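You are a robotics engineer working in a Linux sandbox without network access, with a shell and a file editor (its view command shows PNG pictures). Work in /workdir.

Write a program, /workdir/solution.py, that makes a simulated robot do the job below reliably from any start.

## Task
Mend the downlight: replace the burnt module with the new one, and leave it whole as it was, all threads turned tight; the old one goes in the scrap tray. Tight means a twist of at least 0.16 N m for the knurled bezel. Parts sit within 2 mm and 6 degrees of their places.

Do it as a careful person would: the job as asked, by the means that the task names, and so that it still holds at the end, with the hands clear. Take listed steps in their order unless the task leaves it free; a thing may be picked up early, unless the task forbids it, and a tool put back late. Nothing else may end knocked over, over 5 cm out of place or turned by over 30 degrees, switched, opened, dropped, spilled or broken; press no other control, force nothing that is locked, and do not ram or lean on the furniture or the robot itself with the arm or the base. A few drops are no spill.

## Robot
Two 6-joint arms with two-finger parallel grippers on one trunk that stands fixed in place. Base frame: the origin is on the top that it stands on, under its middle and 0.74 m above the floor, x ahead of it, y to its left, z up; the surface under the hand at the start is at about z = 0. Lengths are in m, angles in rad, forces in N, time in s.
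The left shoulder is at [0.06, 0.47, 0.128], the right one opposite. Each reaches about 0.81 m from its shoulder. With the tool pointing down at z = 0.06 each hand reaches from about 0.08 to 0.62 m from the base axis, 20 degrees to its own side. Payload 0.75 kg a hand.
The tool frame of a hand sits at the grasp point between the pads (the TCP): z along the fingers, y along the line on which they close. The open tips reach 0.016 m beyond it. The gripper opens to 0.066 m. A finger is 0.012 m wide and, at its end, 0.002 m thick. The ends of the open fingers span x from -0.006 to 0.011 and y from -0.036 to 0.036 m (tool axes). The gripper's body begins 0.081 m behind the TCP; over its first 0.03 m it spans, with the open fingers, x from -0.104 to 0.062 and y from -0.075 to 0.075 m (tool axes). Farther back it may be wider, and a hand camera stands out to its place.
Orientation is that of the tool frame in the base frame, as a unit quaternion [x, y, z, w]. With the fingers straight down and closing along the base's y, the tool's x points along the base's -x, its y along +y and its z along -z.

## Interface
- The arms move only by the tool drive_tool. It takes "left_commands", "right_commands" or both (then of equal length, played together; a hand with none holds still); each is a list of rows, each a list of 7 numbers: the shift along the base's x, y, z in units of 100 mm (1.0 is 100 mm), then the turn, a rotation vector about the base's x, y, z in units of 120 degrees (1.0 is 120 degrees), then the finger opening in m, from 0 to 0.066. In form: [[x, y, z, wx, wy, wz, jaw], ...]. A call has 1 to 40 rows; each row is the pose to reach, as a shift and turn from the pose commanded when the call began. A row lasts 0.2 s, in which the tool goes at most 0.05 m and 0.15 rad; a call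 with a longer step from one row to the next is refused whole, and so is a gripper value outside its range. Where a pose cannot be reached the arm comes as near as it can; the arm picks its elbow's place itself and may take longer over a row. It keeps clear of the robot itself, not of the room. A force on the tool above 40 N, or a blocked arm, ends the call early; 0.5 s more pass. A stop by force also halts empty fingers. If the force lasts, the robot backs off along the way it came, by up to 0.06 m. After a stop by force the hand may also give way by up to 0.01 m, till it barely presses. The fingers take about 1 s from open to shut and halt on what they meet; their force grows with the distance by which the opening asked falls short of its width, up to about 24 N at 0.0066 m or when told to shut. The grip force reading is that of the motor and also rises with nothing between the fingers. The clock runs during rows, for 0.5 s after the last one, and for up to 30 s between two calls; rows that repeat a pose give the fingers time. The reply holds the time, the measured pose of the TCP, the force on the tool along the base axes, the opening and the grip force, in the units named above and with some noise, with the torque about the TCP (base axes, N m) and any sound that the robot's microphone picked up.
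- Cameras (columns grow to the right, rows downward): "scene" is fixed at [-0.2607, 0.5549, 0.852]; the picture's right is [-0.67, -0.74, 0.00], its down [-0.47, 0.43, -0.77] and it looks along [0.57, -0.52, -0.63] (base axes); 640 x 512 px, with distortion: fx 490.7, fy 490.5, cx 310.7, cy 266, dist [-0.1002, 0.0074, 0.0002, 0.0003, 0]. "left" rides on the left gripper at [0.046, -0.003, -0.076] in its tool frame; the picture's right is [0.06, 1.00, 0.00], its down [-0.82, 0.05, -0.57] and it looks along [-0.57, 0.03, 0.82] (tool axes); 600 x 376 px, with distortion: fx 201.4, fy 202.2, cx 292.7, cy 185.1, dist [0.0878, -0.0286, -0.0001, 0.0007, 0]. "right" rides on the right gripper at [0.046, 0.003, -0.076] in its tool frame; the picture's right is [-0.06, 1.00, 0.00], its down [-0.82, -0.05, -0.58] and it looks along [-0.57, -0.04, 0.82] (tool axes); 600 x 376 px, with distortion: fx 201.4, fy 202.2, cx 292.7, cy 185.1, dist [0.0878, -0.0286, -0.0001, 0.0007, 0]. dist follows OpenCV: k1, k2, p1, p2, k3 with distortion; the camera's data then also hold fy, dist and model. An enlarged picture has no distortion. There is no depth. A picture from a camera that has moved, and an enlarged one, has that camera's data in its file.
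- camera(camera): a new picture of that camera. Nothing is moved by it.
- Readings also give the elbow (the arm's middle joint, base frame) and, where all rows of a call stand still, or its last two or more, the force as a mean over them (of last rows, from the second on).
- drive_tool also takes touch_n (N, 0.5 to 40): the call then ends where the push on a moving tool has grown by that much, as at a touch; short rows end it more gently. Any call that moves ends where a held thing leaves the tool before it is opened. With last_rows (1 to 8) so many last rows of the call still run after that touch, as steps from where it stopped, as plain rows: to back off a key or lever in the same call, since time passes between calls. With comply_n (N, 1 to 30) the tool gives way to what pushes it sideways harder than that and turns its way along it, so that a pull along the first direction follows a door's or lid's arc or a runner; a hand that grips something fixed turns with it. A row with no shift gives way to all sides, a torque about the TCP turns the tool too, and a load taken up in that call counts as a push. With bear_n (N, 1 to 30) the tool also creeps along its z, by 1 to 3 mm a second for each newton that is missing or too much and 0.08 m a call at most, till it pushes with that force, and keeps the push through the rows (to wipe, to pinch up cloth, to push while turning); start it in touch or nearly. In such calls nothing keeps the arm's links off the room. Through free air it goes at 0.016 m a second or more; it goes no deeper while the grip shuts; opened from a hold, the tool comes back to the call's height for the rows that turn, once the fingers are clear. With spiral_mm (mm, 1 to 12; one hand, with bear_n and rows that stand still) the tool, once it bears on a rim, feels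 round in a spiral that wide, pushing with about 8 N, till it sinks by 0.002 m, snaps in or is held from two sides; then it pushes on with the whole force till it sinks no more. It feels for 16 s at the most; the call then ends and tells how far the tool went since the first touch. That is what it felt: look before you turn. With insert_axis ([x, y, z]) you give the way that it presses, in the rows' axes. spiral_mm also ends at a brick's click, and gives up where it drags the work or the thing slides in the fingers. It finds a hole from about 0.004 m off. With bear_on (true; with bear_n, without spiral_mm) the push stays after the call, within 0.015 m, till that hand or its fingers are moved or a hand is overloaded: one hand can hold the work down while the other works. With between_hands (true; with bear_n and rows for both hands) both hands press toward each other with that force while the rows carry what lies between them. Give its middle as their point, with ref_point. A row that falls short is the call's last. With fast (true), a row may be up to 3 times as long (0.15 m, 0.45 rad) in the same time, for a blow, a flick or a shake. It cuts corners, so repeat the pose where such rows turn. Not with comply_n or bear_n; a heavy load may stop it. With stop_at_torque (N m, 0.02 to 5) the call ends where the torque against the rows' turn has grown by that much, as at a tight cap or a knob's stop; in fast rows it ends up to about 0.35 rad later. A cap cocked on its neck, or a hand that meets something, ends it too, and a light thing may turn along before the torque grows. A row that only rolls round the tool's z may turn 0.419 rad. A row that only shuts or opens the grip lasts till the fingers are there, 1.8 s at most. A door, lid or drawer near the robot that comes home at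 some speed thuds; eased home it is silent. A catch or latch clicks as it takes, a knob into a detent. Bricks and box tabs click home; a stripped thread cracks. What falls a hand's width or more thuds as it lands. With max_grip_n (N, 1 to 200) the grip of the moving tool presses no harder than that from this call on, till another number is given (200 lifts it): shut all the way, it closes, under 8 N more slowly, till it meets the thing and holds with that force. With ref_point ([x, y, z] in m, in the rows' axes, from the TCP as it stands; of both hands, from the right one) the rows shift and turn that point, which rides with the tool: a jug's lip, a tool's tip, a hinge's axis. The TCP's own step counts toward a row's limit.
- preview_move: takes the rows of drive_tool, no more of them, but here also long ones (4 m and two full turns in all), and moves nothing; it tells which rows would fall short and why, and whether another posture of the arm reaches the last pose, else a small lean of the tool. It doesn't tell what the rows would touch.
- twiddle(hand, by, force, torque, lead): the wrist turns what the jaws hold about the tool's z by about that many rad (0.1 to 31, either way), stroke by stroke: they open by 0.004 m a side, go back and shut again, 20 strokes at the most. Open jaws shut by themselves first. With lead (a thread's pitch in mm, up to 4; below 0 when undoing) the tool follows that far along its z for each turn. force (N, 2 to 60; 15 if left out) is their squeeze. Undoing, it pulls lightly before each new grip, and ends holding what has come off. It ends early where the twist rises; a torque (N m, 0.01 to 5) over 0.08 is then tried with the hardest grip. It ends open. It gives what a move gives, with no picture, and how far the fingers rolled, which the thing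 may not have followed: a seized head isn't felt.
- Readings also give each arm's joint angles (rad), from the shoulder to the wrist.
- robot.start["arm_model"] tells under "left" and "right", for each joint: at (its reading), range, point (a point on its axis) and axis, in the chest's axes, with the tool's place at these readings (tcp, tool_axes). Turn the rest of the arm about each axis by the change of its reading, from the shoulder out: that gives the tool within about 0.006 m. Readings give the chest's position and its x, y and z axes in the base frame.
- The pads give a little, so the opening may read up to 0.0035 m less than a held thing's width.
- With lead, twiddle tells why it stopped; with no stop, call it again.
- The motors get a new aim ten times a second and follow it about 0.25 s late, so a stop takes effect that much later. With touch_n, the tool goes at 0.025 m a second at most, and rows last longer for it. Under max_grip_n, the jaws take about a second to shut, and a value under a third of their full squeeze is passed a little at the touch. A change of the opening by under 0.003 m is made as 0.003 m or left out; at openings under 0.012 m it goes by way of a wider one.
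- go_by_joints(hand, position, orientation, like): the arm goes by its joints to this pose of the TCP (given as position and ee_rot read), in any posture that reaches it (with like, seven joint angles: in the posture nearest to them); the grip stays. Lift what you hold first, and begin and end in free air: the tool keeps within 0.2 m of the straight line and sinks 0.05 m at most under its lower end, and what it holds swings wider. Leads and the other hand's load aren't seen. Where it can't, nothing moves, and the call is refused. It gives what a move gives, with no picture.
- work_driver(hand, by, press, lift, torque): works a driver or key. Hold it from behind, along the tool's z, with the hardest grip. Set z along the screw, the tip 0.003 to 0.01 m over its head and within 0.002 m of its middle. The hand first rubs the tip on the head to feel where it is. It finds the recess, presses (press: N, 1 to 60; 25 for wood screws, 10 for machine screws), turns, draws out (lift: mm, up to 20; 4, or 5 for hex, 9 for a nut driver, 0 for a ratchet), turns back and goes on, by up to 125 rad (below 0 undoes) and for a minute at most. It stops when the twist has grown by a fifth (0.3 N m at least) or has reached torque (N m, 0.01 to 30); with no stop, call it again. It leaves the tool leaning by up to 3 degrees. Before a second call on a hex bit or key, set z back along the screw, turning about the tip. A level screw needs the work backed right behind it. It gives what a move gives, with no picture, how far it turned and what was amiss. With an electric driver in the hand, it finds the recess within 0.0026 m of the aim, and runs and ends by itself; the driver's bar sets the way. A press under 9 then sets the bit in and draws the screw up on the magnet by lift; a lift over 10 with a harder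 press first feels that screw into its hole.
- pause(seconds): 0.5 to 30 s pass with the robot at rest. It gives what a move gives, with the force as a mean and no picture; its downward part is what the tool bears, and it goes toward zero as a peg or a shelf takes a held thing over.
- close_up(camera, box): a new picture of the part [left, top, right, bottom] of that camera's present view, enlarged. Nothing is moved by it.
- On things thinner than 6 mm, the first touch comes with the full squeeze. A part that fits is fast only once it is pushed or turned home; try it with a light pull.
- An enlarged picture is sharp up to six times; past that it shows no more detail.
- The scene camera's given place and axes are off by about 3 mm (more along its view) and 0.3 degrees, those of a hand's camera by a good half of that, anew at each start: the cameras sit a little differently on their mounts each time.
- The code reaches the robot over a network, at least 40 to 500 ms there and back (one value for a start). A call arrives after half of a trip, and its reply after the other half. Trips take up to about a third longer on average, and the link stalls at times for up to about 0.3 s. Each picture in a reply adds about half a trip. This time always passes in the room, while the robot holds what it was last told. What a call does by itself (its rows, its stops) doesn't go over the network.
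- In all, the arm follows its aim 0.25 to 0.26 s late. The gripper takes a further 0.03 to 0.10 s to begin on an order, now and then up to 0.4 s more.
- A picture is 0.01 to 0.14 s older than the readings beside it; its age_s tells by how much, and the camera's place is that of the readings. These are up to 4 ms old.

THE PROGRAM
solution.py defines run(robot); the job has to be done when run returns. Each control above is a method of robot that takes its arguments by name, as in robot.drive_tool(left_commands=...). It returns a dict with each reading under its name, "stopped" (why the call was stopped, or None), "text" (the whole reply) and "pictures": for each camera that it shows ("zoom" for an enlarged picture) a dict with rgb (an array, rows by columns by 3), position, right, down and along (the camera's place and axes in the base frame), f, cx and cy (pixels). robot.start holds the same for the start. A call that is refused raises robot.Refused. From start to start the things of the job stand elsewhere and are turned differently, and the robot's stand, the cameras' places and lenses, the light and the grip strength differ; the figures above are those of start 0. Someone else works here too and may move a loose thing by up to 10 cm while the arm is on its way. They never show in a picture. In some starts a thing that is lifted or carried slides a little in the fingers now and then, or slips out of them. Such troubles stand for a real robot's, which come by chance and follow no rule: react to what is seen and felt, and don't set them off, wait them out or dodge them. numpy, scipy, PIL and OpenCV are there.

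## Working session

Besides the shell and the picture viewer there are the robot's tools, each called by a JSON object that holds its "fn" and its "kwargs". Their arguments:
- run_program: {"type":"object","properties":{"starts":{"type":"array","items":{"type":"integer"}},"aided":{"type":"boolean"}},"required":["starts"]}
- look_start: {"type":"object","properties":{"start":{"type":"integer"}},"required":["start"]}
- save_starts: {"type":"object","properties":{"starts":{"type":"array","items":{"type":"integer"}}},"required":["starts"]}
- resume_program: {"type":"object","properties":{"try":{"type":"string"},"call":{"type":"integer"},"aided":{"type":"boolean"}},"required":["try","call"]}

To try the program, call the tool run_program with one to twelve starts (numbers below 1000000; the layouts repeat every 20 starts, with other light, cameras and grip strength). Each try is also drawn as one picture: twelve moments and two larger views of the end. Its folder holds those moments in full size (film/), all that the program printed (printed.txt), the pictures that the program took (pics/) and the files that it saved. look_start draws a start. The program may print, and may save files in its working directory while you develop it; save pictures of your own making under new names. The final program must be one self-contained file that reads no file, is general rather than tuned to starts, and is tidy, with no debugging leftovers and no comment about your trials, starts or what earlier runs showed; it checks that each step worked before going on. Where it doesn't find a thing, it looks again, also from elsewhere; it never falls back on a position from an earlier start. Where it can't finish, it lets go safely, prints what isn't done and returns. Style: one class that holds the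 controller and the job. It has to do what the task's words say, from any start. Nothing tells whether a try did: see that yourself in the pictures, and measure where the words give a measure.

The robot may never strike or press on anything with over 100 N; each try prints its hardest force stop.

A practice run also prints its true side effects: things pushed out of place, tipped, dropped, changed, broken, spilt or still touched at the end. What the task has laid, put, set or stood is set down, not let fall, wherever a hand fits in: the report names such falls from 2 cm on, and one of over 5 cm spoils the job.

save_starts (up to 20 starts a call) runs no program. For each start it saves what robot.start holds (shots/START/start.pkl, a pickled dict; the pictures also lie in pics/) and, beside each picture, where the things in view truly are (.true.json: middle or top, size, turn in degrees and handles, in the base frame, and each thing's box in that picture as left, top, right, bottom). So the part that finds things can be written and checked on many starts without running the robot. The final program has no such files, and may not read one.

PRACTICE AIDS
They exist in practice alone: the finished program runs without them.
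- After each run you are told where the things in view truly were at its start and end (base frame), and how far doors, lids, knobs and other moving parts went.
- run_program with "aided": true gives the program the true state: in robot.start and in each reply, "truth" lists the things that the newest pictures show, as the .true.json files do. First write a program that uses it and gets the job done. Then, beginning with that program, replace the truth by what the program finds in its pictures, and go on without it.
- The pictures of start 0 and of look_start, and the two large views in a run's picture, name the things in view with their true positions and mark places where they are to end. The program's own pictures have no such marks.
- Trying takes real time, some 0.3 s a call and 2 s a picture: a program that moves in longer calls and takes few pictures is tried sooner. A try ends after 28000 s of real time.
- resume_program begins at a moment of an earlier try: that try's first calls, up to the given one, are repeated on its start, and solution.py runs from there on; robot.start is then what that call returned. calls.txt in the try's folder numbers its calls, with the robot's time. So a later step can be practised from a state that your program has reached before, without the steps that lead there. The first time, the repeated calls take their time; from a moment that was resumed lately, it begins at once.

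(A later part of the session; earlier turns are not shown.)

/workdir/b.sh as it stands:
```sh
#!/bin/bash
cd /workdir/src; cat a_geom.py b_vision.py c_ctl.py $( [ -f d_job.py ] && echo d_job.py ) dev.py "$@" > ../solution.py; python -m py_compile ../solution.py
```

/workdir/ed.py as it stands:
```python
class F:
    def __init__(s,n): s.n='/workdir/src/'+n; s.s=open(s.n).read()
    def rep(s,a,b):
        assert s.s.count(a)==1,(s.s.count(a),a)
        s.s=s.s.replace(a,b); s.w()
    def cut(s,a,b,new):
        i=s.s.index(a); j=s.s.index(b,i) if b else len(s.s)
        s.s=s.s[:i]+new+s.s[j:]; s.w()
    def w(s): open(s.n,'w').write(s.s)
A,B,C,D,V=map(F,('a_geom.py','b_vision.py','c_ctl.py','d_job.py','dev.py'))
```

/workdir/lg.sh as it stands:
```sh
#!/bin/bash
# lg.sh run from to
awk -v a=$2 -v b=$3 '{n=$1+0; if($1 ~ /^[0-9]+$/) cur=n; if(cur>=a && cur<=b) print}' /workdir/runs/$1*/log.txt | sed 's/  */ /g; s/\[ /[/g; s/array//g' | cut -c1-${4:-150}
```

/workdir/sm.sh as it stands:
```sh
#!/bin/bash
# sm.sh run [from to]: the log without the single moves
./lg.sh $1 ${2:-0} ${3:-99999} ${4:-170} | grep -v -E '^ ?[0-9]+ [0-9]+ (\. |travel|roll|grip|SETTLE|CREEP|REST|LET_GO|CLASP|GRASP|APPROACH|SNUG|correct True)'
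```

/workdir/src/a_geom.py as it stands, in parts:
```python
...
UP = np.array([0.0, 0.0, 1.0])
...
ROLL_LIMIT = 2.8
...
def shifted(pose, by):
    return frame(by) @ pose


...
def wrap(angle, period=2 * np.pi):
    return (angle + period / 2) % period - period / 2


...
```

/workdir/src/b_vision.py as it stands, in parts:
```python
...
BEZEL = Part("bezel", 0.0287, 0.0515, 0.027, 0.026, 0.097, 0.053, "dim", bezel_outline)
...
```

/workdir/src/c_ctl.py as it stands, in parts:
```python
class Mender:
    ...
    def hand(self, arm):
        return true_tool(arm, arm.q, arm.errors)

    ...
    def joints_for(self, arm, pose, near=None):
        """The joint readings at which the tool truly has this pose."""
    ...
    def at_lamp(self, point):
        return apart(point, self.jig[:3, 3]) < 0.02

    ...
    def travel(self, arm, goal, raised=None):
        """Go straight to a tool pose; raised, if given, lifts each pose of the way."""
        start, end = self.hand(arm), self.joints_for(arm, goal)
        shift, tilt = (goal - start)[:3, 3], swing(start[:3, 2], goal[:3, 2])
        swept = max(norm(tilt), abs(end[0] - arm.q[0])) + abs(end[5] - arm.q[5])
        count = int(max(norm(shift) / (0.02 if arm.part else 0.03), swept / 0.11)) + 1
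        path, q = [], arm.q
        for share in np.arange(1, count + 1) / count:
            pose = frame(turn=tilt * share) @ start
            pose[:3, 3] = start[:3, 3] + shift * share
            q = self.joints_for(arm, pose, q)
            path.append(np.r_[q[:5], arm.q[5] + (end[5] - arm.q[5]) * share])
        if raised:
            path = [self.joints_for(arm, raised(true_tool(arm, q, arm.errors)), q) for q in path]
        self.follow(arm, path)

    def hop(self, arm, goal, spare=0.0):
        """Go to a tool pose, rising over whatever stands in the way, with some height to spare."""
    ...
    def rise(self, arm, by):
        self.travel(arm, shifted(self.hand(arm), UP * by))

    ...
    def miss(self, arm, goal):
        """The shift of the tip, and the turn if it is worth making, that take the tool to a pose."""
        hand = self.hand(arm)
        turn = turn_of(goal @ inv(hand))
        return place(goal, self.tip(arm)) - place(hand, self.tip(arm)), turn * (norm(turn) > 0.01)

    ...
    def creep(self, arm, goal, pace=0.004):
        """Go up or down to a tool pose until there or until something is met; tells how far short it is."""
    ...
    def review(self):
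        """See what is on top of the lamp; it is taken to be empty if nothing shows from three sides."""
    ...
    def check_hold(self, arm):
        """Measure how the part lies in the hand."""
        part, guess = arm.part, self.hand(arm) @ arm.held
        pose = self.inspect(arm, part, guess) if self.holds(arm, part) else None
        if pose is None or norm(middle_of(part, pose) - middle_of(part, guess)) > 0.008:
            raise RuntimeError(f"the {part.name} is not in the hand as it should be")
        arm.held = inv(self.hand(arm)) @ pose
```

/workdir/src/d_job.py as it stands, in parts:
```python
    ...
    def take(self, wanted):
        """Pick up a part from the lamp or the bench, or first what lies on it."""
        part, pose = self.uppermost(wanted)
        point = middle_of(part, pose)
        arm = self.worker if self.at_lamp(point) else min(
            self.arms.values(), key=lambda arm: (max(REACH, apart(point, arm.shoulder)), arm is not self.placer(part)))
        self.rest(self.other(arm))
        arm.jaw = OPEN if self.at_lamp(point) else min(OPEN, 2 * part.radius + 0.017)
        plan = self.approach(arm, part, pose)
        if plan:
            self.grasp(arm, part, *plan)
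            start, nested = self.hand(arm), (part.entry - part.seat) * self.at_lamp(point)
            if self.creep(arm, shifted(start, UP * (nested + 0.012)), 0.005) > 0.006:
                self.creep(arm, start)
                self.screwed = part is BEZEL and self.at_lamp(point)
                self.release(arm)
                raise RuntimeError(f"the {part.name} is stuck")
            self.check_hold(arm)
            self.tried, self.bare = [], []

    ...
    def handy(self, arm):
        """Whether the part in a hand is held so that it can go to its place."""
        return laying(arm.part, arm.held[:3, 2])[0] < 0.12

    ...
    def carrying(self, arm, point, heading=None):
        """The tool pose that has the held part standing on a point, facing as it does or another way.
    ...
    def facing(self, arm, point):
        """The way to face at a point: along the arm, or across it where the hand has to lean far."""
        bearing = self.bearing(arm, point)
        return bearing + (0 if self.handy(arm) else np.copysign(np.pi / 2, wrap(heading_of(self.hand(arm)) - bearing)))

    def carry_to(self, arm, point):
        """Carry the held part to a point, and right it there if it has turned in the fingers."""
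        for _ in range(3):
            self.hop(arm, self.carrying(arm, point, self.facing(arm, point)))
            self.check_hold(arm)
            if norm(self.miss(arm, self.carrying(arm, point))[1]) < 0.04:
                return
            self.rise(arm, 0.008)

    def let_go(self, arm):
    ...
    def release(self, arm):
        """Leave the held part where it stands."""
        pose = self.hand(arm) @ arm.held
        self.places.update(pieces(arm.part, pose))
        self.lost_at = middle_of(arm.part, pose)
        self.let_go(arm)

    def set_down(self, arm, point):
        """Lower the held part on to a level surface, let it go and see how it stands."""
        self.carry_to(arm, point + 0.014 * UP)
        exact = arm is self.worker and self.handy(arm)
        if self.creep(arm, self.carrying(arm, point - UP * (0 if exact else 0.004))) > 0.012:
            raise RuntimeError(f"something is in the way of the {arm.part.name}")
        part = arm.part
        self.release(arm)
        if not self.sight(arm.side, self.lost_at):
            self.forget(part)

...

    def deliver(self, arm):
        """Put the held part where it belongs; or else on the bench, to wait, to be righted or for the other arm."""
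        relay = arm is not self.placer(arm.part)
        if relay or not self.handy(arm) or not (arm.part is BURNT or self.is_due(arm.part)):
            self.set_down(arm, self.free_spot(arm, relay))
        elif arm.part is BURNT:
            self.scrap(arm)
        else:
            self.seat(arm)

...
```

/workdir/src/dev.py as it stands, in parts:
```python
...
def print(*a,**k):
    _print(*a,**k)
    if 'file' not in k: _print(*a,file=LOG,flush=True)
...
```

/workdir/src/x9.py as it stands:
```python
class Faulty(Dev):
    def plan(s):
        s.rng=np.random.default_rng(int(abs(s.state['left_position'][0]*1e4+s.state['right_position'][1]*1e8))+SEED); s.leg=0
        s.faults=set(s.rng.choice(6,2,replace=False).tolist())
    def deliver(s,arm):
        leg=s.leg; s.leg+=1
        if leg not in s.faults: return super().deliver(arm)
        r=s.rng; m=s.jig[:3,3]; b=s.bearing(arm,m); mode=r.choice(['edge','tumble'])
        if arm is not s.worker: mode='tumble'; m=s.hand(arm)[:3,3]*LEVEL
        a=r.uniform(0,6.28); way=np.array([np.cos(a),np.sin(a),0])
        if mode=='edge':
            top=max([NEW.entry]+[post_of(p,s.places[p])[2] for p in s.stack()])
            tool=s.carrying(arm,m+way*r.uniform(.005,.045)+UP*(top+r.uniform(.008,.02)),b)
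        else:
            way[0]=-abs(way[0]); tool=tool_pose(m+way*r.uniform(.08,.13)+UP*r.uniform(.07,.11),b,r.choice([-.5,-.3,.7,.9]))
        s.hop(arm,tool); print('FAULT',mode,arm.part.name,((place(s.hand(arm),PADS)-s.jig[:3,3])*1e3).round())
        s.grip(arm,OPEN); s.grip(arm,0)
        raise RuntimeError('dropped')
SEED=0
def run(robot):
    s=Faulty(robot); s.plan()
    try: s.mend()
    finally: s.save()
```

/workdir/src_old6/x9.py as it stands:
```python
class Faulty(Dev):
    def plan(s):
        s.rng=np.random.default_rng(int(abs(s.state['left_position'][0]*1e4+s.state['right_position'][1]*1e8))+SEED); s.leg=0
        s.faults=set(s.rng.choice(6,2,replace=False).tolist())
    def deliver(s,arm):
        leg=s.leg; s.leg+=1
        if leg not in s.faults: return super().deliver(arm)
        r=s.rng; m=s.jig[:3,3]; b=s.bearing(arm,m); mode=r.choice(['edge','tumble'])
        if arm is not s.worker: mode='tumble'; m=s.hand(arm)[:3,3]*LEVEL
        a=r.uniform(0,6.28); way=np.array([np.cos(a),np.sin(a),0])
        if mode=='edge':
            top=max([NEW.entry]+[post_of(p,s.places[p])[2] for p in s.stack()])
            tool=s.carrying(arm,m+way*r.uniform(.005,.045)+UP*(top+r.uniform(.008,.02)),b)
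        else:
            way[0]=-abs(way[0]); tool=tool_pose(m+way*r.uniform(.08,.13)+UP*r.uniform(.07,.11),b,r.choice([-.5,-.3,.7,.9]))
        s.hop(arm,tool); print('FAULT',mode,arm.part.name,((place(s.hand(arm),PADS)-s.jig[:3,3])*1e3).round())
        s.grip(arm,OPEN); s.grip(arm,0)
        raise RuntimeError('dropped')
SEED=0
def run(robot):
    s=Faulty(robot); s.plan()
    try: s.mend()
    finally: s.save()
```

View /workdir/mine/show.png

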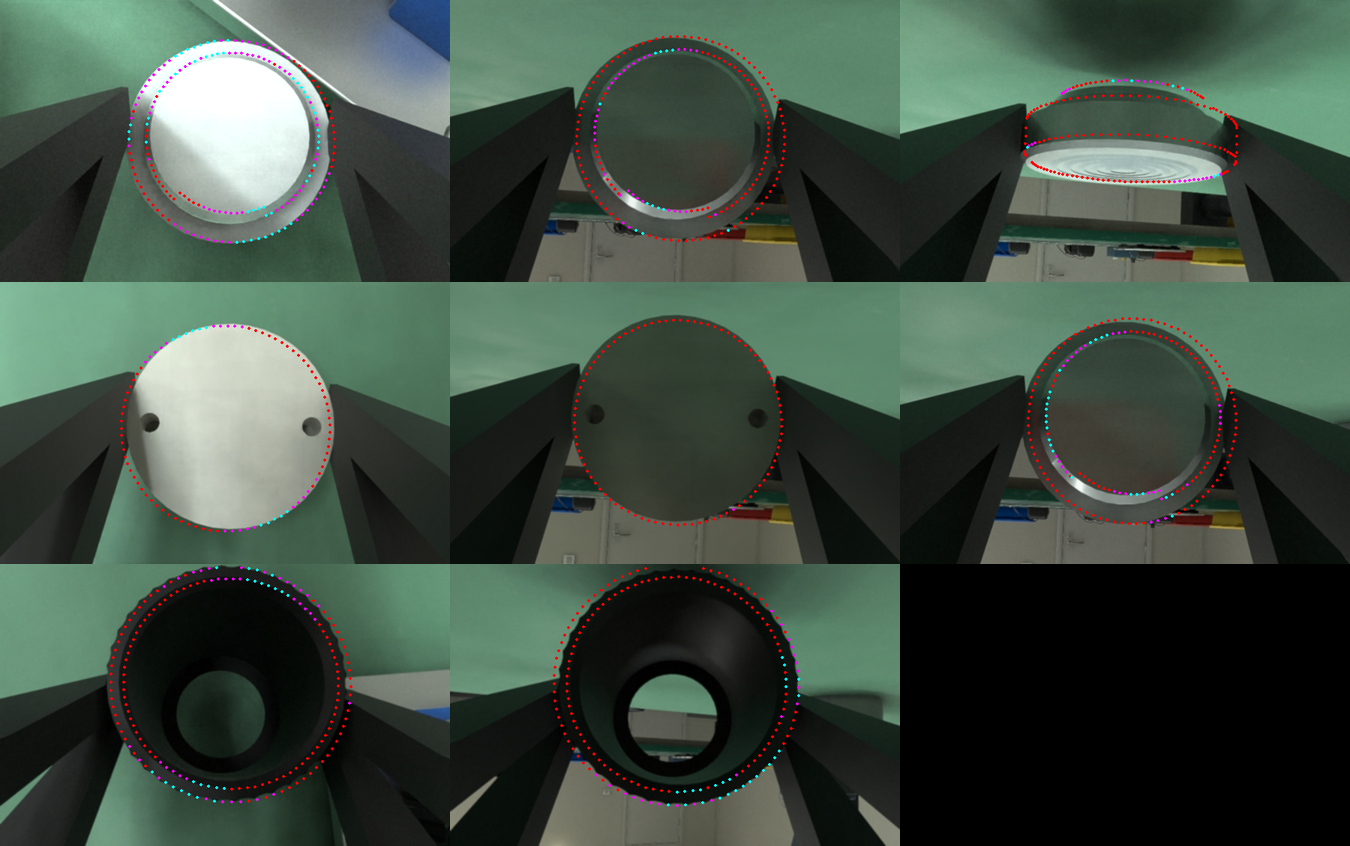

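```bash
cd /workdir && python - <<'E'
from ed import *
D.rep('''arm.held[:3, 2])[0] < 0.12''','''arm.held[:3, 2])[0] < 0.2''')
D.rep('''        """Carry the held part to a point, and right it there if it has turned in the fingers."""
        for _ in range(3):
            self.hop(arm, self.carrying(arm, point, self.facing(arm, point)))
            self.check_hold(arm)
            if norm(self.miss(arm, self.carrying(arm, point))[1]) < 0.04:
                return
            self.rise(arm, 0.008)
''','''        """Carry the held part to a point, and level it there if it has turned a little in the fingers."""
        for _ in range(3):
            self.hop(arm, self.carrying(arm, point, self.facing(arm, point)))
            if self.handy(arm):
                self.check_hold(arm)
            if not self.handy(arm) or norm(self.miss(arm, self.carrying(arm, point))[1]) < 0.04:
                return
            self.rise(arm, 0.008)
''')
print(D.s[D.s.index('    def set_down'):D.s.index('    def deliver')])
E
```

```text
    def set_down(self, arm, point):
        """Lower the held part on to a level surface, let it go and see how it stands."""
        self.carry_to(arm, point + 0.014 * UP)
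        exact = arm is self.worker and self.handy(arm)
        if self.creep(arm, self.carrying(arm, point - UP * (0 if exact else 0.004))) > 0.012:
            raise RuntimeError(f"something is in the way of the {arm.part.name}")
        part = arm.part
        self.release(arm)
        if not self.sight(arm.side, self.lost_at):
            self.forget(part)

    def scrap(self, arm):
        """Lay the held module in the tray, if that is still at its place."""
        point = self.tray[:3, 3]
        self.carry_to(arm, point + 0.06 * UP)
        self.tray = None
        self.tray = self.locate(TRAY, arm.side)
        if apart(self.tray[:3, 3], point) < 0.015:
            self.set_down(arm, self.tray[:3, 3] + TRAY_FLOOR * UP)

    def seat(self, arm):
        """Put the held part in its place on the lamp."""
        part, middle = arm.part, self.jig[:3, 3]
        for offset in (0, 0, 0), (0, 0, 0), *ring(0.001, 0, 4):
            self.carry_to(arm, middle + UP * (part.entry + 0.018))
            entry = self.carrying(arm, middle + offset + UP * (part.entry + 0.003))
            if self.creep(arm, entry) > 0.004:
                raise RuntimeError(f"something is in the way of the {part.name}")
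            self.settle(arm, entry, 0.0006)
            if self.creep(arm, shifted(entry, UP * (part.seat - part.entry - 0.003)), 0.003) < 0.0022:
                self.release(arm)
                return self.review()
            self.creep(arm, shifted(entry, UP * 0.005))
            self.rise(arm, 0.015)
            self.check_hold(arm)
        raise RuntimeError(f"the {part.name} does not go home")
```

```bash
cd /workdir && python - <<'E'
from ed import *
D.rep('''        """Put the held part in its place on the lamp."""''','''        """Put the held part in its place on the lamp, unless it has turned too far in the fingers."""''')
D.rep('''            entry = self.carrying(arm, middle + offset''','''            if not self.handy(arm):
                return
            entry = self.carrying(arm, middle + offset''')
D.rep('''                self.release(arm)
                return self.review()
            self.creep(arm, shifted(entry, UP * 0.005))
            self.rise(arm, 0.015)
            self.check_hold(arm)
''','''                self.release(arm)
                self.review()
                return
            self.creep(arm, shifted(entry, UP * 0.005))
            self.rise(arm, 0.01)
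''')
D.rep('''            start, nested = self.hand(arm), (part.entry - part.seat) * self.at_lamp(point)
            if self.creep(arm, shifted(start, UP * (nested + 0.012)), 0.005) > 0.006:
                self.creep(arm, start)
                self.screwed = part is BEZEL and self.at_lamp(point)
''','''            start, nested = self.hand(arm), (part.entry - part.seat) * self.at_lamp(point)
            if self.creep(arm, shifted(start, UP * (nested + 0.012)), 0.005) > 0.006 and nested:
                self.creep(arm, start)
                self.screwed = part is BEZEL
''')
C.rep('''        start, end = self.hand(arm), self.joints_for(arm, goal)
''','''        start, end = self.hand(arm), self.joints_for(arm, goal)
        end[5] = np.clip(wrap(end[5]), -ROLL_LIMIT - 0.2, ROLL_LIMIT + 0.2)
''')
E
grep -n "def travel" -A18 src/c_ctl.py
```

```text
188:    def travel(self, arm, goal, raised=None):
189-        """Go straight to a tool pose; raised, if given, lifts each pose of the way."""
190-        start, end = self.hand(arm), self.joints_for(arm, goal)
191-        end[5] = np.clip(wrap(end[5]), -ROLL_LIMIT - 0.2, ROLL_LIMIT + 0.2)
192-        shift, tilt = (goal - start)[:3, 3], swing(start[:3, 2], goal[:3, 2])
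193-        swept = max(norm(tilt), abs(end[0] - arm.q[0])) + abs(end[5] - arm.q[5])
194-        count = int(max(norm(shift) / (0.02 if arm.part else 0.03), swept / 0.11)) + 1
195-        path, q = [], arm.q
196-        for share in np.arange(1, count + 1) / count:
197-            pose = frame(turn=tilt * share) @ start
198-            pose[:3, 3] = start[:3, 3] + shift * share
199-            q = self.joints_for(arm, pose, q)
200-            path.append(np.r_[q[:5], arm.q[5] + (end[5] - arm.q[5]) * share])
201-        if raised:
202-            path = [self.joints_for(arm, raised(true_tool(arm, q, arm.errors)), q) for q in path]
203-        self.follow(arm, path)
204-
205-    def hop(self, arm, goal, spare=0.0):
206-        """Go to a tool pose, rising over whatever stands in the way, with some height to spare."""
```

```bash
cd /workdir && sed -i 's/^SEED=.*/SEED=1/' src/x9.py && ./b.sh x9.py
```

```text
(no output)
```

{"fn": "run_program", "kwargs": {"starts": [36,37,38,39,40,41,42,43,44,45,46,50]}}

```text
start 36: the program ran to its end; ended at 558 s after 456 calls; force stops 0; side effects: none; picture: runs/034_start36/film.png
truly, at the start (base frame, m): new module middle [0.449, 0.077, 0.008], turned -47.0 degrees; frosted lens middle [0.367, 0.0, 0.091], turned -90.0 degrees; knurled bezel middle [0.367, 0.0, 0.074], turned -90.0 degrees; scrap tray top [0.357, 0.285, 0.004], turned -87.0 degrees; scrap tray middle [0.357, 0.285, 0.018], turned -87.0 degrees; leaflet middle [0.608, -0.119, 0.133], turned -88.0 degrees
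truly, at the end (base frame, m): frosted lens middle [0.368, 0.0, 0.091], turned -89.0 degrees; knurled bezel middle [0.367, 0.0, 0.075], turned 53.0 degrees; burnt module middle [0.355, 0.286, 0.012], turned -84.0 degrees; scrap tray top [0.357, 0.285, 0.004], turned -87.0 degrees; scrap tray middle [0.357, 0.285, 0.018], turned -87.0 degrees
FAULT tumble burnt module [-71.  54.  94.]
Trouble: dropped.
FAULT tumble burnt module [-42. 110.  81.]
Trouble: dropped.
The bezel is down and holds a twist of over 0.28 N m.
The downlight is mended.

start 37: the program ran to its end; ended at 690 s after 418 calls; force stops 0; side effects: none; picture: runs/034_start37/film.png
truly, at the start (base frame, m): new module middle [0.359, -0.132, 0.008], turned 4.0 degrees; frosted lens middle [0.367, 0.05, 0.091], turned -90.0 degrees; knurled bezel middle [0.367, 0.05, 0.074], turned -90.0 degrees; scrap tray top [0.357, 0.335, 0.004], turned -87.0 degrees; leaflet middle [0.561, 0.05, 0.133], turned -93.0 degrees; scrap tray middle [0.357, 0.335, 0.018], turned -87.0 degrees
truly, at the end (base frame, m): new module middle [0.367, 0.05, 0.067], turned 90.0 degrees; round reflector middle [0.367, 0.05, 0.08], turned -91.0 degrees; frosted lens middle [0.367, 0.05, 0.09], turned -92.0 degrees; knurled bezel middle [0.367, 0.05, 0.075], turned -154.0 degrees; burnt module middle [0.358, 0.336, 0.012], turned -61.0 degrees; scrap tray top [0.357, 0.334, 0.004], turned -87.0 degrees; scrap tray middle [0.357, 0.334, 0.018], turned -87.0 degrees
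FAULT tumble bezel [-86.  85. 110.]
Trouble: dropped.
Trouble: the left arm does not get where it is sent.
FAULT tumble new module [ -82. -230.   84.]
Trouble: dropped.
The bezel is down and holds a twist of over 0.26 N m.
The downlight is mended.

start 38: the program ran to its end; ended at 722 s after 521 calls; force stops 0; side effects: none; picture: runs/034_start38/film.png
truly, at the start (base frame, m): new module middle [0.369, -0.221, 0.008], turned 58.0 degrees; frosted lens middle [0.367, -0.05, 0.091], turned -90.0 degrees; knurled bezel middle [0.367, -0.05, 0.074], turned -90.0 degrees; scrap tray top [0.357, 0.235, 0.004], turned -87.0 degrees; leaflet middle [0.539, -0.083, 0.133], turned -86.0 degrees; scrap tray middle [0.357, 0.235, 0.018], turned -87.0 degrees
truly, at the end (base frame, m): frosted lens middle [0.368, -0.049, 0.091], turned -84.0 degrees; knurled bezel middle [0.367, -0.05, 0.075], turned 111.0 degrees; burnt module middle [0.355, 0.233, 0.012], turned 109.0 degrees; scrap tray middle [0.357, 0.235, 0.018], turned -87.0 degrees; screw holder middle [0.267, 0.81, 0.008], turned -90.0 degrees
FAULT edge burnt module [-22. -25.  98.]
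Trouble: dropped.
FAULT tumble burnt module [-262.   20.   42.]
Trouble: dropped.
Trouble: the burnt module is not in the hand as it should be.
The bezel is down and holds a twist of over 0.26 N m.
The downlight is mended.

start 39: the program ran to its end; ended at 1963 s after 1011 calls; force stops 0; side effects: wr burnt on the floor; picture: runs/034_start39/film.png
truly, at the start (base frame, m): new module middle [0.154, -0.211, 0.008], turned 3.0 degrees; frosted lens middle [0.367, -0.05, 0.091], turned -90.0 degrees; knurled bezel middle [0.367, -0.05, 0.074], turned -90.0 degrees; scrap tray top [0.357, 0.235, 0.004], turned -87.0 degrees; scrap tray middle [0.357, 0.235, 0.018], turned -87.0 degrees; leaflet middle [0.583, -0.107, 0.133], turned -86.0 degrees
truly, at the end (base frame, m): new module middle [0.367, -0.05, 0.068], turned 90.0 degrees; round reflector middle [0.34, -0.197, 0.009], turned -98.0 degrees; frosted lens middle [0.339, -0.197, 0.02], turned -98.0 degrees; knurled bezel middle [0.251, -0.078, 0.026], turned 117.0 degrees; scrap tray top [0.357, 0.235, 0.004], turned -87.0 degrees; scrap tray middle [0.357, 0.235, 0.018], turned -87.0 degrees; screw holder middle [0.267, 0.81, 0.008], turned -90.0 degrees
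FAULT edge burnt module [-14. -21.  87.]
Trouble: dropped.
Trouble: the burnt module is nowhere to be seen.
Trouble: the burnt module is nowhere to be seen.
Trouble: the burnt module is nowhere to be seen.
Trouble: the burnt module is nowhere to be seen.
Trouble: the burnt module is nowhere to be seen.
Trouble: the burnt module is nowhere to be seen.
Trouble: the burnt module is nowhere to be seen.
Trouble: the burnt module is nowhere to be seen.
Trouble: the burnt module is nowhere to be seen.
Trouble: the burnt module is nowhere to be seen.
Trouble: the burnt module is nowhere to be seen.
Trouble: the burnt module is nowhere to be seen.
Not done: the burnt module is not in the scrap tray; the reflector is not fitted; the lens is not fitted; the bezel is not fitted; the bezel is not tightened on the mended lamp.

start 40: the program ran to its end; ended at 847 s after 550 calls; force stops 0; side effects: none; picture: runs/034_start40/film.png
truly, at the start (base frame, m): new module middle [0.236, -0.304, 0.008], turned 68.0 degrees; frosted lens middle [0.367, -0.15, 0.091], turned -90.0 degrees; knurled bezel middle [0.367, -0.15, 0.074], turned -90.0 degrees; scrap tray top [0.357, 0.135, 0.004], turned -87.0 degrees; leaflet middle [0.551, -0.249, 0.133], turned -87.0 degrees; screw holder middle [0.267, 0.71, 0.008], turned -90.0 degrees; scrap tray middle [0.357, 0.135, 0.018], turned -87.0 degrees
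truly, at the end (base frame, m): frosted lens middle [0.366, -0.15, 0.091], turned 19.0 degrees; knurled bezel middle [0.367, -0.15, 0.075], turned 108.0 degrees; burnt module middle [0.359, 0.136, 0.012], turned -30.0 degrees; scrap tray top [0.357, 0.135, 0.004], turned -87.0 degrees; leaflet middle [0.551, -0.249, 0.133], turned -87.0 degrees; scrap tray middle [0.357, 0.135, 0.018], turned -87.0 degrees
FAULT tumble reflector with its lens [-110.   37.   86.]
Trouble: dropped.
FAULT tumble reflector [-57.  71.  91.]
Trouble: dropped.
Trouble: the fingers meet something on their way to the reflector.
Trouble: the fingers meet something on their way to the reflector.
Trouble: stopped in row 1 (right hand): the held thing left the tool; the commanded pose is now the measured one.
The bezel is down and holds a twist of over 0.24 N m.
The downlight is mended.

start 41: the program ran to its end; ended at 526 s after 432 calls; force stops 0; side effects: none; picture: runs/034_start41/film.png
truly, at the start (base frame, m): new module middle [0.266, -0.196, 0.008], turned -11.0 degrees; frosted lens middle [0.367, -0.15, 0.091], turned -90.0 degrees; knurled bezel middle [0.367, -0.15, 0.074], turned -90.0 degrees; scrap tray top [0.357, 0.135, 0.004], turned -87.0 degrees; leaflet middle [0.559, -0.037, 0.133], turned -87.0 degrees; screw holder middle [0.267, 0.71, 0.008], turned -90.0 degrees; scrap tray middle [0.357, 0.135, 0.018], turned -87.0 degrees
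truly, at the end (base frame, m): round reflector middle [0.366, -0.15, 0.08], turned -90.0 degrees; frosted lens middle [0.366, -0.15, 0.09], turned -90.0 degrees; knurled bezel middle [0.367, -0.15, 0.075], turned 115.0 degrees; burnt module middle [0.359, 0.13, 0.012], turned -61.0 degrees; scrap tray top [0.357, 0.135, 0.004], turned -87.0 degrees; scrap tray middle [0.357, 0.135, 0.018], turned -87.0 degrees
FAULT tumble new module [-74. -38.  72.]
Trouble: dropped.
FAULT tumble new module [-98. -24.  94.]
Trouble: dropped.
The bezel is down and holds a twist of over 0.26 N m.
The downlight is mended.

start 42: the program ran to its end; ended at 1694 s after 1324 calls; force stops 0; side effects: none; picture: runs/034_start42/film.png
truly, at the start (base frame, m): new module middle [0.09, -0.259, 0.008], turned 104.0 degrees; frosted lens middle [0.267, -0.1, 0.091], turned -90.0 degrees; knurled bezel middle [0.267, -0.1, 0.074], turned -90.0 degrees; scrap tray top [0.257, 0.185, 0.004], turned -87.0 degrees; scrap tray middle [0.257, 0.185, 0.018], turned -87.0 degrees; leaflet middle [0.481, -0.191, 0.133], turned -99.0 degrees
truly, at the end (base frame, m): new module middle [0.267, -0.1, 0.068], turned 90.0 degrees; round reflector middle [0.252, -0.31, 0.022], turned -138.0 degrees; frosted lens middle [0.362, -0.183, 0.007], turned -33.0 degrees; knurled bezel middle [0.15, -0.098, 0.026], turned 92.0 degrees; burnt module middle [0.258, 0.189, 0.012], turned 25.0 degrees; scrap tray top [0.257, 0.185, 0.004], turned -87.0 degrees; leaflet middle [0.481, -0.191, 0.133], turned -99.0 degrees; scrap tray middle [0.257, 0.185, 0.018], turned -87.0 degrees; screw holder middle [0.167, 0.76, 0.008], turned -90.0 degrees
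FAULT edge reflector with its lens [ 8. -5. 99.]
Trouble: dropped.
FAULT tumble burnt module [-204.   98.  108.]
Trouble: dropped.
Trouble: the left arm does not get where it is sent.
Not done: the reflector is not fitted; the lens is not fitted; the bezel is not fitted; the bezel is not tightened on the mended lamp.

start 43: the program ran to its end; ended at 609 s after 397 calls; force stops 0; side effects: none; picture: runs/034_start43/film.png
truly, at the start (base frame, m): new module middle [0.25, -0.169, 0.008], turned 38.0 degrees; frosted lens middle [0.317, -0.05, 0.091], turned -90.0 degrees; knurled bezel middle [0.317, -0.05, 0.074], turned -90.0 degrees; scrap tray top [0.307, 0.235, 0.004], turned -87.0 degrees; leaflet middle [0.507, -0.187, 0.133], turned -92.0 degrees; scrap tray middle [0.307, 0.235, 0.018], turned -87.0 degrees
truly, at the end (base frame, m): round reflector middle [0.316, -0.05, 0.08], turned -90.0 degrees; frosted lens middle [0.316, -0.051, 0.091], turned -91.0 degrees; knurled bezel middle [0.317, -0.05, 0.075], turned 108.0 degrees; burnt module middle [0.308, 0.233, 0.012], turned -51.0 degrees; scrap tray top [0.307, 0.235, 0.004], turned -87.0 degrees; scrap tray middle [0.307, 0.235, 0.018], turned -87.0 degrees; leaflet middle [0.507, -0.187, 0.133], turned -92.0 degrees
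FAULT tumble bezel [-119.  -30.   90.]
Trouble: dropped.
FAULT edge burnt module [-15. -27.  93.]
Trouble: dropped.
The bezel is down and holds a twist of over 0.26 N m.
The downlight is mended.

start 44: the program ran to its end; ended at 742 s after 499 calls; force stops 0; side effects: none; picture: runs/034_start44/film.png
truly, at the start (base frame, m): new module middle [0.181, -0.297, 0.008], turned -129.0 degrees; frosted lens middle [0.317, -0.05, 0.091], turned -90.0 degrees; knurled bezel middle [0.317, -0.05, 0.074], turned -90.0 degrees; scrap tray top [0.307, 0.235, 0.004], turned -87.0 degrees; leaflet middle [0.499, -0.163, 0.133], turned -81.0 degrees; scrap tray middle [0.307, 0.235, 0.018], turned -87.0 degrees
truly, at the end (base frame, m): frosted lens middle [0.317, -0.049, 0.09], turned 51.0 degrees; knurled bezel middle [0.317, -0.05, 0.074], turned 4.0 degrees; burnt module middle [0.308, 0.232, 0.012], turned 55.0 degrees; scrap tray top [0.307, 0.235, 0.004], turned -87.0 degrees; scrap tray middle [0.307, 0.235, 0.018], turned -87.0 degrees; leaflet middle [0.499, -0.163, 0.133], turned -81.0 degrees
FAULT edge bezel [ 10.  -3. 137.]
Trouble: dropped.
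FAULT tumble burnt module [-53.  18.  89.]
Trouble: dropped.
Trouble: the reflector is not in the hand as it should be.
The bezel is down and holds a twist of over 0.26 N m.
The downlight is mended.

start 45: the program ran to its end; ended at 638 s after 429 calls; force stops 0; side effects: none; picture: runs/034_start45/film.png
truly, at the start (base frame, m): new module middle [0.289, -0.261, 0.008], turned -173.0 degrees; frosted lens middle [0.317, -0.1, 0.091], turned -90.0 degrees; knurled bezel middle [0.317, -0.1, 0.074], turned -90.0 degrees; scrap tray top [0.307, 0.185, 0.004], turned -87.0 degrees; scrap tray middle [0.307, 0.185, 0.018], turned -87.0 degrees; leaflet middle [0.565, -0.047, 0.133], turned -89.0 degrees
truly, at the end (base frame, m): new module middle [0.317, -0.1, 0.068], turned -90.0 degrees; frosted lens middle [0.317, -0.1, 0.091], turned -90.0 degrees; knurled bezel middle [0.317, -0.1, 0.075], turned 113.0 degrees; burnt module middle [0.308, 0.182, 0.012], turned -40.0 degrees; scrap tray top [0.307, 0.185, 0.004], turned -87.0 degrees; screw holder middle [0.217, 0.76, 0.008], turned -90.0 degrees; scrap tray middle [0.307, 0.185, 0.018], turned -87.0 degrees
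FAULT tumble burnt module [-111.  219.   74.]
Trouble: dropped.
FAULT tumble burnt module [-163.  164.  104.]
Trouble: dropped.
The bezel is down and holds a twist of over 0.26 N m.
The downlight is mended.

start 46: the program ran to its end; ended at 570 s after 423 calls; force stops 0; side effects: none; picture: runs/034_start46/film.png
truly, at the start (base frame, m): new module middle [0.221, -0.226, 0.008], turned -113.0 degrees; frosted lens middle [0.267, -0.05, 0.091], turned -90.0 degrees; knurled bezel middle [0.267, -0.05, 0.074], turned -90.0 degrees; scrap tray top [0.257, 0.235, 0.004], turned -87.0 degrees; leaflet middle [0.472, -0.168, 0.133], turned -86.0 degrees; scrap tray middle [0.257, 0.235, 0.018], turned -87.0 degrees
truly, at the end (base frame, m): frosted lens middle [0.268, -0.051, 0.091], turned -89.0 degrees; knurled bezel middle [0.267, -0.05, 0.075], turned 111.0 degrees; burnt module middle [0.26, 0.23, 0.012], turned 29.0 degrees; scrap tray top [0.257, 0.235, 0.004], turned -87.0 degrees; scrap tray middle [0.257, 0.235, 0.018], turned -87.0 degrees; leaflet middle [0.472, -0.168, 0.133], turned -86.0 degrees
FAULT tumble reflector with its lens [-22. -85.  88.]
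Trouble: dropped.
FAULT tumble burnt module [-143.   44.   79.]
Trouble: dropped.
The bezel is down and holds a twist of over 0.21 N m.
The downlight is mended.

start 50: the program ran to its end; ended at 562 s after 452 calls; force stops 0; side effects: none; picture: runs/034_start50/film.png
truly, at the start (base frame, m): new module middle [0.252, -0.057, 0.008], turned 109.0 degrees; frosted lens middle [0.317, 0.05, 0.091], turned -90.0 degrees; knurled bezel middle [0.317, 0.05, 0.074], turned -90.0 degrees; scrap tray top [0.307, 0.335, 0.004], turned -87.0 degrees; leaflet middle [0.491, -0.053, 0.133], turned -92.0 degrees; scrap tray middle [0.307, 0.335, 0.018], turned -87.0 degrees
truly, at the end (base frame, m): new module middle [0.317, 0.05, 0.067], turned 90.0 degrees; frosted lens middle [0.318, 0.049, 0.09], turned -67.0 degrees; knurled bezel middle [0.317, 0.05, 0.074], turned 109.0 degrees; burnt module middle [0.308, 0.334, 0.012], turned -52.0 degrees; scrap tray top [0.307, 0.335, 0.004], turned -87.0 degrees; scrap tray middle [0.307, 0.335, 0.018], turned -87.0 degrees
FAULT tumble reflector with its lens [-54.   2.  98.]
Trouble: dropped.
FAULT tumble reflector with its lens [-283. -171.   89.]
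Trouble: dropped.
The bezel is down and holds a twist of over 0.24 N m.
The downlight is mended.
```

```bash
cd /workdir; ./sm.sh 034_start42 | awk '/FAULT/{c++} c>=1' | cut -c1-200 | head -150
```

```text
FAULT edge reflector with its lens [8. -5. 99.]
Trouble: dropped.
126 184 ==== recover {'burn': [259, -103, 68, 0], 'new ': [86, -261, 8, 0], 'beze': [142, -101, 26, 0]}
133 192 REVIEW
135 194 sight right [258.67 -102.67 0. ] ['burn', 'refl', 'lens', 'refl'] share 0.80 score 125 burnt module at [-0.39 -0.8 59.81] tilt 0.1 yaw 180.0
135 194 ==== step {'new ': [86, -261, 8, 0], 'beze': [142, -101, 26, 0], 'burn': [258, -103, 67, 0]}
135 194 FIND
135 194 scan scene reflector
137 194 sight scene [329.44 -190.56 0. ] ['refl', 'lens', 'refl'] share 0.86 score 112 lens at [357.11 -185.4 -2.94] tilt 179.9 yaw -0.0
137 194 ==== step {'new ': [86, -261, 8, 0], 'beze': [142, -101, 26, 0], 'burn': [258, -103, 67, 0], 'lens': [357, -185, 7, 180]}
137 194 FIND
137 194 scan scene reflector
139 194 sight scene [372.5 35. 0. ] ['refl'] None
140 194 sight scene [70. 142.5 0. ] ['refl'] None
141 194 sight scene [90.36 207.5 0. ] ['refl'] None
141 194 scan left reflector
143 194 sight left [330. 60. 0.] ['refl'] None
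144 194 sight left [325. 172.5 0. ] ['refl'] None
145 194 sight left [380.71 342.14 0. ] ['refl'] None
145 194 scan right reflector
147 194 sight right [216.43 36.43 0. ] ['refl'] None
148 194 sight right [227.81 183.75 0. ] ['refl'] share 0.62 score 44 reflector at [233.28 140.62 4.94] tilt 87.5 yaw -19.0
148 194 ==== step {'new ': [86, -261, 8, 0], 'beze': [142, -101, 26, 0], 'burn': [258, -103, 67, 0], 'lens': [357, -185, 7, 180], 'refl': [233, 141, 23, 88]}
148 194 TAKE burnt module
150 207 sight right [258.28 -103.47 67.33] ['burn'] share 0.82 score 131 burnt module at [-0.81 -0.8 59.64] tilt 0.1 yaw 0.0
161 218 inspect burnt module at [-0.1 -0.3 79.67] tilt 0.7 yaw -0.3 d [1.07 -0.12 0.19] 0.3
161 218 ==== step {'new ': [86, -261, 8, 0], 'beze': [142, -101, 26, 0], 'lens': [357, -185, 7, 180], 'refl': [233, 141, 23, 88]}
162 218 SET_DOWN right [170. 20. 0.]
166 223 inspect burnt module at [173.03 18.75 12.4 ] tilt 0.1 yaw 15.5 d [0.66 -1. -0.7 ] 0.1
177 233 sight right [170.77 20. 8.18] ['burn'] share 0.78 score 119 burnt module at [170.88 19.61 0.19] tilt 0.1 yaw -0.0
177 233 ==== step {'new ': [86, -261, 8, 0], 'beze': [142, -101, 26, 0], 'lens': [357, -185, 7, 180], 'refl': [233, 141, 23, 88], 'burn': [171, 20, 8, 0]}
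177 233 TAKE burnt module
181 244 sight left [170.9 19.59 7.5 ] ['burn'] None
181 244 ==== step {'new ': [86, -261, 8, 0], 'beze': [142, -101, 26, 0], 'lens': [357, -185, 7, 180], 'refl': [233, 141, 23, 88]}
181 244 FIND
181 244 scan scene burnt module
183 244 sight scene [112.69 16.92 0. ] ['burn'] share 0.81 score 129 burnt module at [116.2 20.59 -3.6 ] tilt 0.3 yaw 180.0
183 244 ==== step {'new ': [86, -261, 8, 0], 'beze': [142, -101, 26, 0], 'lens': [357, -185, 7, 180], 'refl': [233, 141, 23, 88], 'burn': [116, 21, 8, 0]}
183 244 TAKE burnt module
187 254 sight left [116.2 20.59 7.59] ['burn'] share 0.85 score 140 burnt module at [117.55 24.47 8.34] tilt 3.2 yaw -0.0
189 256 sight left [128.28 27.8 7.5 ] ['burn'] share 0.86 score 141 burnt module at [128.24 26.96 0.17] tilt 0.1 yaw 0.0
203 269 inspect burnt module at [127.13 29.95 12.32] tilt 0.5 yaw -0.4 d [-0.63 0.79 0.58] 0.3
203 269 ==== step {'new ': [86, -261, 8, 0], 'beze': [142, -101, 26, 0], 'lens': [357, -185, 7, 180], 'refl': [233, 141, 23, 88]}
FAULT tumble burnt module [-204. 98. 108.]
Trouble: dropped.
207 280 ==== recover {'new ': [86, -261, 8, 0], 'beze': [142, -101, 26, 0], 'lens': [357, -185, 7, 180], 'refl': [233, 141, 23, 88]}
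213 287 REVIEW
216 295 sight right [258.67 -102.67 0. ] ['burn'] None
218 299 sight right [258.67 -102.67 0. ] ['burn'] None
220 306 sight right [258.67 -102.67 0. ] ['burn'] None
220 306 ==== step {'new ': [86, -261, 8, 0], 'beze': [142, -101, 26, 0], 'lens': [357, -185, 7, 180], 'refl': [233, 141, 23, 88]}
220 306 FIND
220 306 scan scene burnt module
222 306 sight scene [98.5 -23.5 0. ] ['burn'] share 0.94 score 91 burnt module at [100.37 -24.02 -2.8 ] tilt 179.7 yaw 180.0
222 306 ==== step {'new ': [86, -261, 8, 0], 'beze': [142, -101, 26, 0], 'lens': [357, -185, 7, 180], 'refl': [233, 141, 23, 88], 'burn': [100, -24, 8, 180]}
222 306 TAKE burnt module
226 322 sight left [100.37 -24.02 7.6 ] ['burn'] share 0.95 score 94 burnt module at [108.07 -23.14 12.99] tilt 176.8 yaw -119.5
230 328 sight left [113.9 -18.7 7.5] ['burn'] share 0.95 score 91 burnt module at [112.54 -18.43 -0.7 ] tilt 179.5 yaw -0.0
239 338 inspect burnt module at [114.62 -13.82 11.37] tilt 179.7 yaw 0.0 d [-0.46 2.3 -0.07] 0.2
239 338 ==== step {'new ': [86, -261, 8, 0], 'beze': [142, -101, 26, 0], 'lens': [357, -185, 7, 180], 'refl': [233, 141, 23, 88]}
239 338 SCRAP left
242 346 inspect burnt module at [248.59 175.99 69.46] tilt 178.9 yaw 111.9 d [0.45 0.66 -0.92] 0.0
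243 346 locate scrap tray [261.33 192. ] 10
243 346 ==== step {'new ': [86, -261, 8, 0], 'beze': [142, -101, 26, 0], 'lens': [357, -185, 7, 180], 'refl': [233, 141, 23, 88]}
243 346 SCRAP left
245 353 inspect burnt module at [262.2 192.24 60.74] tilt 179.5 yaw 115.6 d [0.86 1.18 -0.62] 0.1
246 353 locate scrap tray [263.43 192.57] 10
246 353 SET_DOWN left [263.43 192.57 4. ]
248 359 inspect burnt module at [263.41 192.62 16.24] tilt 179.7 yaw 115.0 d [0.8 0.63 -1.21] 0.0
Trouble: the left arm does not get where it is sent.
252 363 ==== recover {'new ': [86, -261, 8, 0], 'beze': [142, -101, 26, 0], 'lens': [357, -185, 7, 180], 'refl': [233, 141, 23, 88]}
253 365 UNLOAD left
274 386 REVIEW
278 395 sight right [258.67 -102.67 0. ] ['burn'] None
280 399 sight right [258.67 -102.67 0. ] ['burn'] None
282 406 sight right [258.67 -102.67 0. ] ['burn'] None
282 406 ==== step {'new ': [86, -261, 8, 0], 'beze': [142, -101, 26, 0], 'lens': [357, -185, 7, 180], 'refl': [233, 141, 23, 88]}
282 406 FIND
282 406 scan scene burnt module
284 406 sight scene [188.57 32.5 0. ] ['burn'] share 0.97 score 96 burnt module at [188.48 32.05 -3.4 ] tilt 179.8 yaw 180.0
284 406 ==== step {'new ': [86, -261, 8, 0], 'beze': [142, -101, 26, 0], 'lens': [357, -185, 7, 180], 'refl': [233, 141, 23, 88], 'burn': [188, 32, 8, 180]}
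284 406 TAKE burnt module
287 419 sight left [188.48 32.05 7.59] ['burn'] share 0.96 score 91 burnt module at [192.36 41.25 -1.27] tilt 177.2 yaw 0.0
298 432 inspect burnt module at [202.07 37.33 12.69] tilt 179.5 yaw -1.9 d [-0.65 -0.32 0.26] 0.6
298 432 ==== step {'new ': [86, -261, 8, 0], 'beze': [142, -101, 26, 0], 'lens': [357, -185, 7, 180], 'refl': [233, 141, 23, 88]}
298 432 SCRAP left
301 436 inspect burnt module at [265.43 191.69 62.14] tilt 178.6 yaw 14.2 d [0.41 0.76 -2.55] 0.5
302 436 locate scrap tray [265.33 194.67] 0
302 436 SET_DOWN left [265.33 194.67 4. ]
304 442 inspect burnt module at [265.58 196.26 12.64] tilt 178.1 yaw 16.5 d [0.17 1.25 -4.23] 1.6
313 450 sight left [266.15 192.42 10.84] ['burn'] share 0.75 score 62 burnt module at [266.42 192.99 3.27] tilt 179.8 yaw 180.0
313 450 ==== step {'new ': [86, -261, 8, 0], 'beze': [142, -101, 26, 0], 'lens': [357, -185, 7, 180], 'refl': [233, 141, 23, 88], 'burn': [266, 193, 11, 180]}
313 450 TAKE new module
317 459 sight right [85.68 -260.8 7.61] ['new '] share 0.87 score 158 new module at [83.03 -261.79 0.51] tilt 0.0 yaw 103.8
325 468 inspect new module at [84.75 -260.43 12.03] tilt 0.2 yaw 104.0 d [1.58 -0.57 0.57] 0.0
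325 468 ==== step {'beze': [142, -101, 26, 0], 'lens': [357, -185, 7, 180], 'refl': [233, 141, 23, 88], 'burn': [266, 193, 11, 180]}
325 468 SEAT right
328 472 inspect new module at [4.15 -3.7 81.46] tilt 1.1 yaw 89.6 d [0.38 -0.96 -0.13] 0.3
352 495 REVIEW
354 496 sight right [258.67 -102.67 0. ] ['new '] share 0.77 score 129 new module at [0.24 -0.92 60.09] tilt 0.2 yaw -90.1
354 496 ==== step {'beze': [142, -101, 26, 0], 'lens': [357, -185, 7, 180], 'refl': [233, 141, 23, 88], 'burn': [266, 193, 11, 180], 'new ': [259, -104, 68, 0]}
354 496 TAKE reflector
358 509 sight left [233.28 140.62 22.87] ['refl'] None
358 509 ==== step {'beze': [142, -101, 26, 0], 'lens': [357, -185, 7, 180], 'burn': [266, 193, 11, 180], 'new ': [259, -104, 68, 0]}
358 509 FIND
358 509 scan scene reflector
360 509 sight scene [385. 147.5 0. ] ['refl'] None
361 509 sight scene [72.5 150. 0. ] ['refl'] None
362 509 sight scene [391.87 251.88 0. ] ['refl'] None
362 509 scan left reflector
364 509 sight left [165. -122.5 0. ] ['refl'] None
365 509 sight left [86.67 47.5 0. ] ['refl'] None
366 509 sight left [116.67 -180. 0. ] ['refl'] None
366 509 scan right reflector
368 509 sight right [515. -410. 0.] ['refl'] None
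369 509 sight right [348.12 -383.12 0. ] ['refl'] None
370 509 sight right [387.5 -612.5 0. ] ['refl'] None
370 509 REVIEW
374 535 sight right [258.67 -102.67 0. ] ['new ', 'refl'] share 0.77 score 127 new module at [0.32 -0.83 59.98] tilt 0.2 yaw -90.1
376 540 scan scene reflector
378 540 sight scene [443.75 113.75 0. ] ['refl'] share 0.88 score 131 reflector at [420.3 104.03 -4.88] tilt 90.1 yaw 153.7
378 540 ==== step {'beze': [142, -101, 26, 0], 'lens': [357, -185, 7, 180], 'burn': [266, 193, 11, 180], 'new ': [259, -103, 68, 0], 'refl': [420, 104, 23, 90]}
378 540 TAKE reflector
380 545 sight left [420.3 104.03 22.52] ['refl'] share 0.88 score 130 reflector at [434.51 113.34 -1.05] tilt 90.4 yaw 168.2
382 547 sight left [434.27 113.9 22.5 ] ['refl'] share 0.85 score 122 reflector at [434.12 114.29 -0.99] tilt 90.4 yaw 168.1
395 560 inspect reflector at [434.88 114.09 10.41] tilt 90.2 yaw 156.8 d [-0.14 -0.43 -0.6 ] 0.3
395 560 ==== step {'beze': [142, -101, 26, 0], 'lens': [357, -185, 7, 180], 'burn': [266, 193, 11, 180], 'new ': [259, -103, 68, 0]}
396 560 SET_DOWN left [240. 40. 0.]
410 575 sight left [240.29 38.47 23.21] ['refl'] share 0.85 score 123 reflector at [238.68 43.19 0.62] tilt 90.2 yaw -152.2
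410 575 ==== step {'beze': [142, -101, 26, 0], 'lens': [357, -185, 7, 180], 'burn': [266, 193, 11, 180], 'new ': [259, -103, 68, 0], 'refl': [239, 43, 23, 90]}
410 575 TAKE reflector
414 589 sight right [238.71 42.78 22.5 ] ['refl'] None
414 589 ==== step {'beze': [142, -101, 26, 0], 'lens': [357, -185, 7, 180], 'burn': [266, 193, 11, 180], 'new ': [259, -103, 68, 0]}
414 589 FIND
414 589 scan scene reflector
416 589 sight scene [242.5 43.75 0. ] ['refl'] share 0.86 score 127 reflector at [222.51 33.18 -3.73] tilt 90.2 yaw -163.6
416 589 ==== step {'beze': [142, -101, 26, 0], 'lens': [357, -185, 7, 180], 'burn': [266, 193, 11, 180], 'new ': [259, -103, 68, 0], 'refl': [223, 33, 23, 90]}
416 589 TAKE reflector
418 599 sight right [222.51 33.18 22.53] ['refl'] share 0.91 score 136 reflector at [218.55 32.89 0.47] tilt 90.0 yaw 88.6
431 612 inspect reflector at [218.5 34.12 14.46] tilt 90.2 yaw -110.4 d [0.04 -0.01 -0.25] 0.1
431 612 ==== step {'beze': [142, -101, 26, 0], 'lens': [357, -185, 7, 180], 'burn': [266, 193, 11, 180], 'new ': [259, -103, 68, 0]}
432 612 SET_DOWN right [240. -310. 0.]
445 628 sight right [240.14 -309.93 21.97] ['refl'] share 0.90 score 135 reflector at [242. -311.06 -0.5 ] tilt 89.8 yaw -47.0
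445 628 ==== step {'beze': [142, -101, 26, 0], 'lens': [357, -185, 7, 180], 'burn': [266, 193, 11, 180], 'new ': [259, -103, 68, 0], 'refl': [242, -311, 23, 90]}
445 628 TAKE reflector
448 639 sight right [242. -311.06 22.5 ] ['refl'] share 0.81 score 113 reflector at [241.44 -310.74 -0.75] tilt 90.0 yaw -141.9
459 651 inspect reflector at [241.43 -310.56 13.18] tilt 90.5 yaw 133.6 d [-0.35 -0.04 -0.44] 0.3
459 651 ==== step {'beze': [142, -101, 26, 0], 'lens': [357, -185, 7, 180], 'burn': [266, 193, 11, 180], 'new ': [259, -103, 68, 0]}
460 651 SET_DOWN right [240. -320. 0.]
471 661 sight right [240.09 -321.05 22.06] ['refl'] share 0.83 score 116 reflector at [242.52 -318.46 0.16] tilt 90.1 yaw 134.1
```

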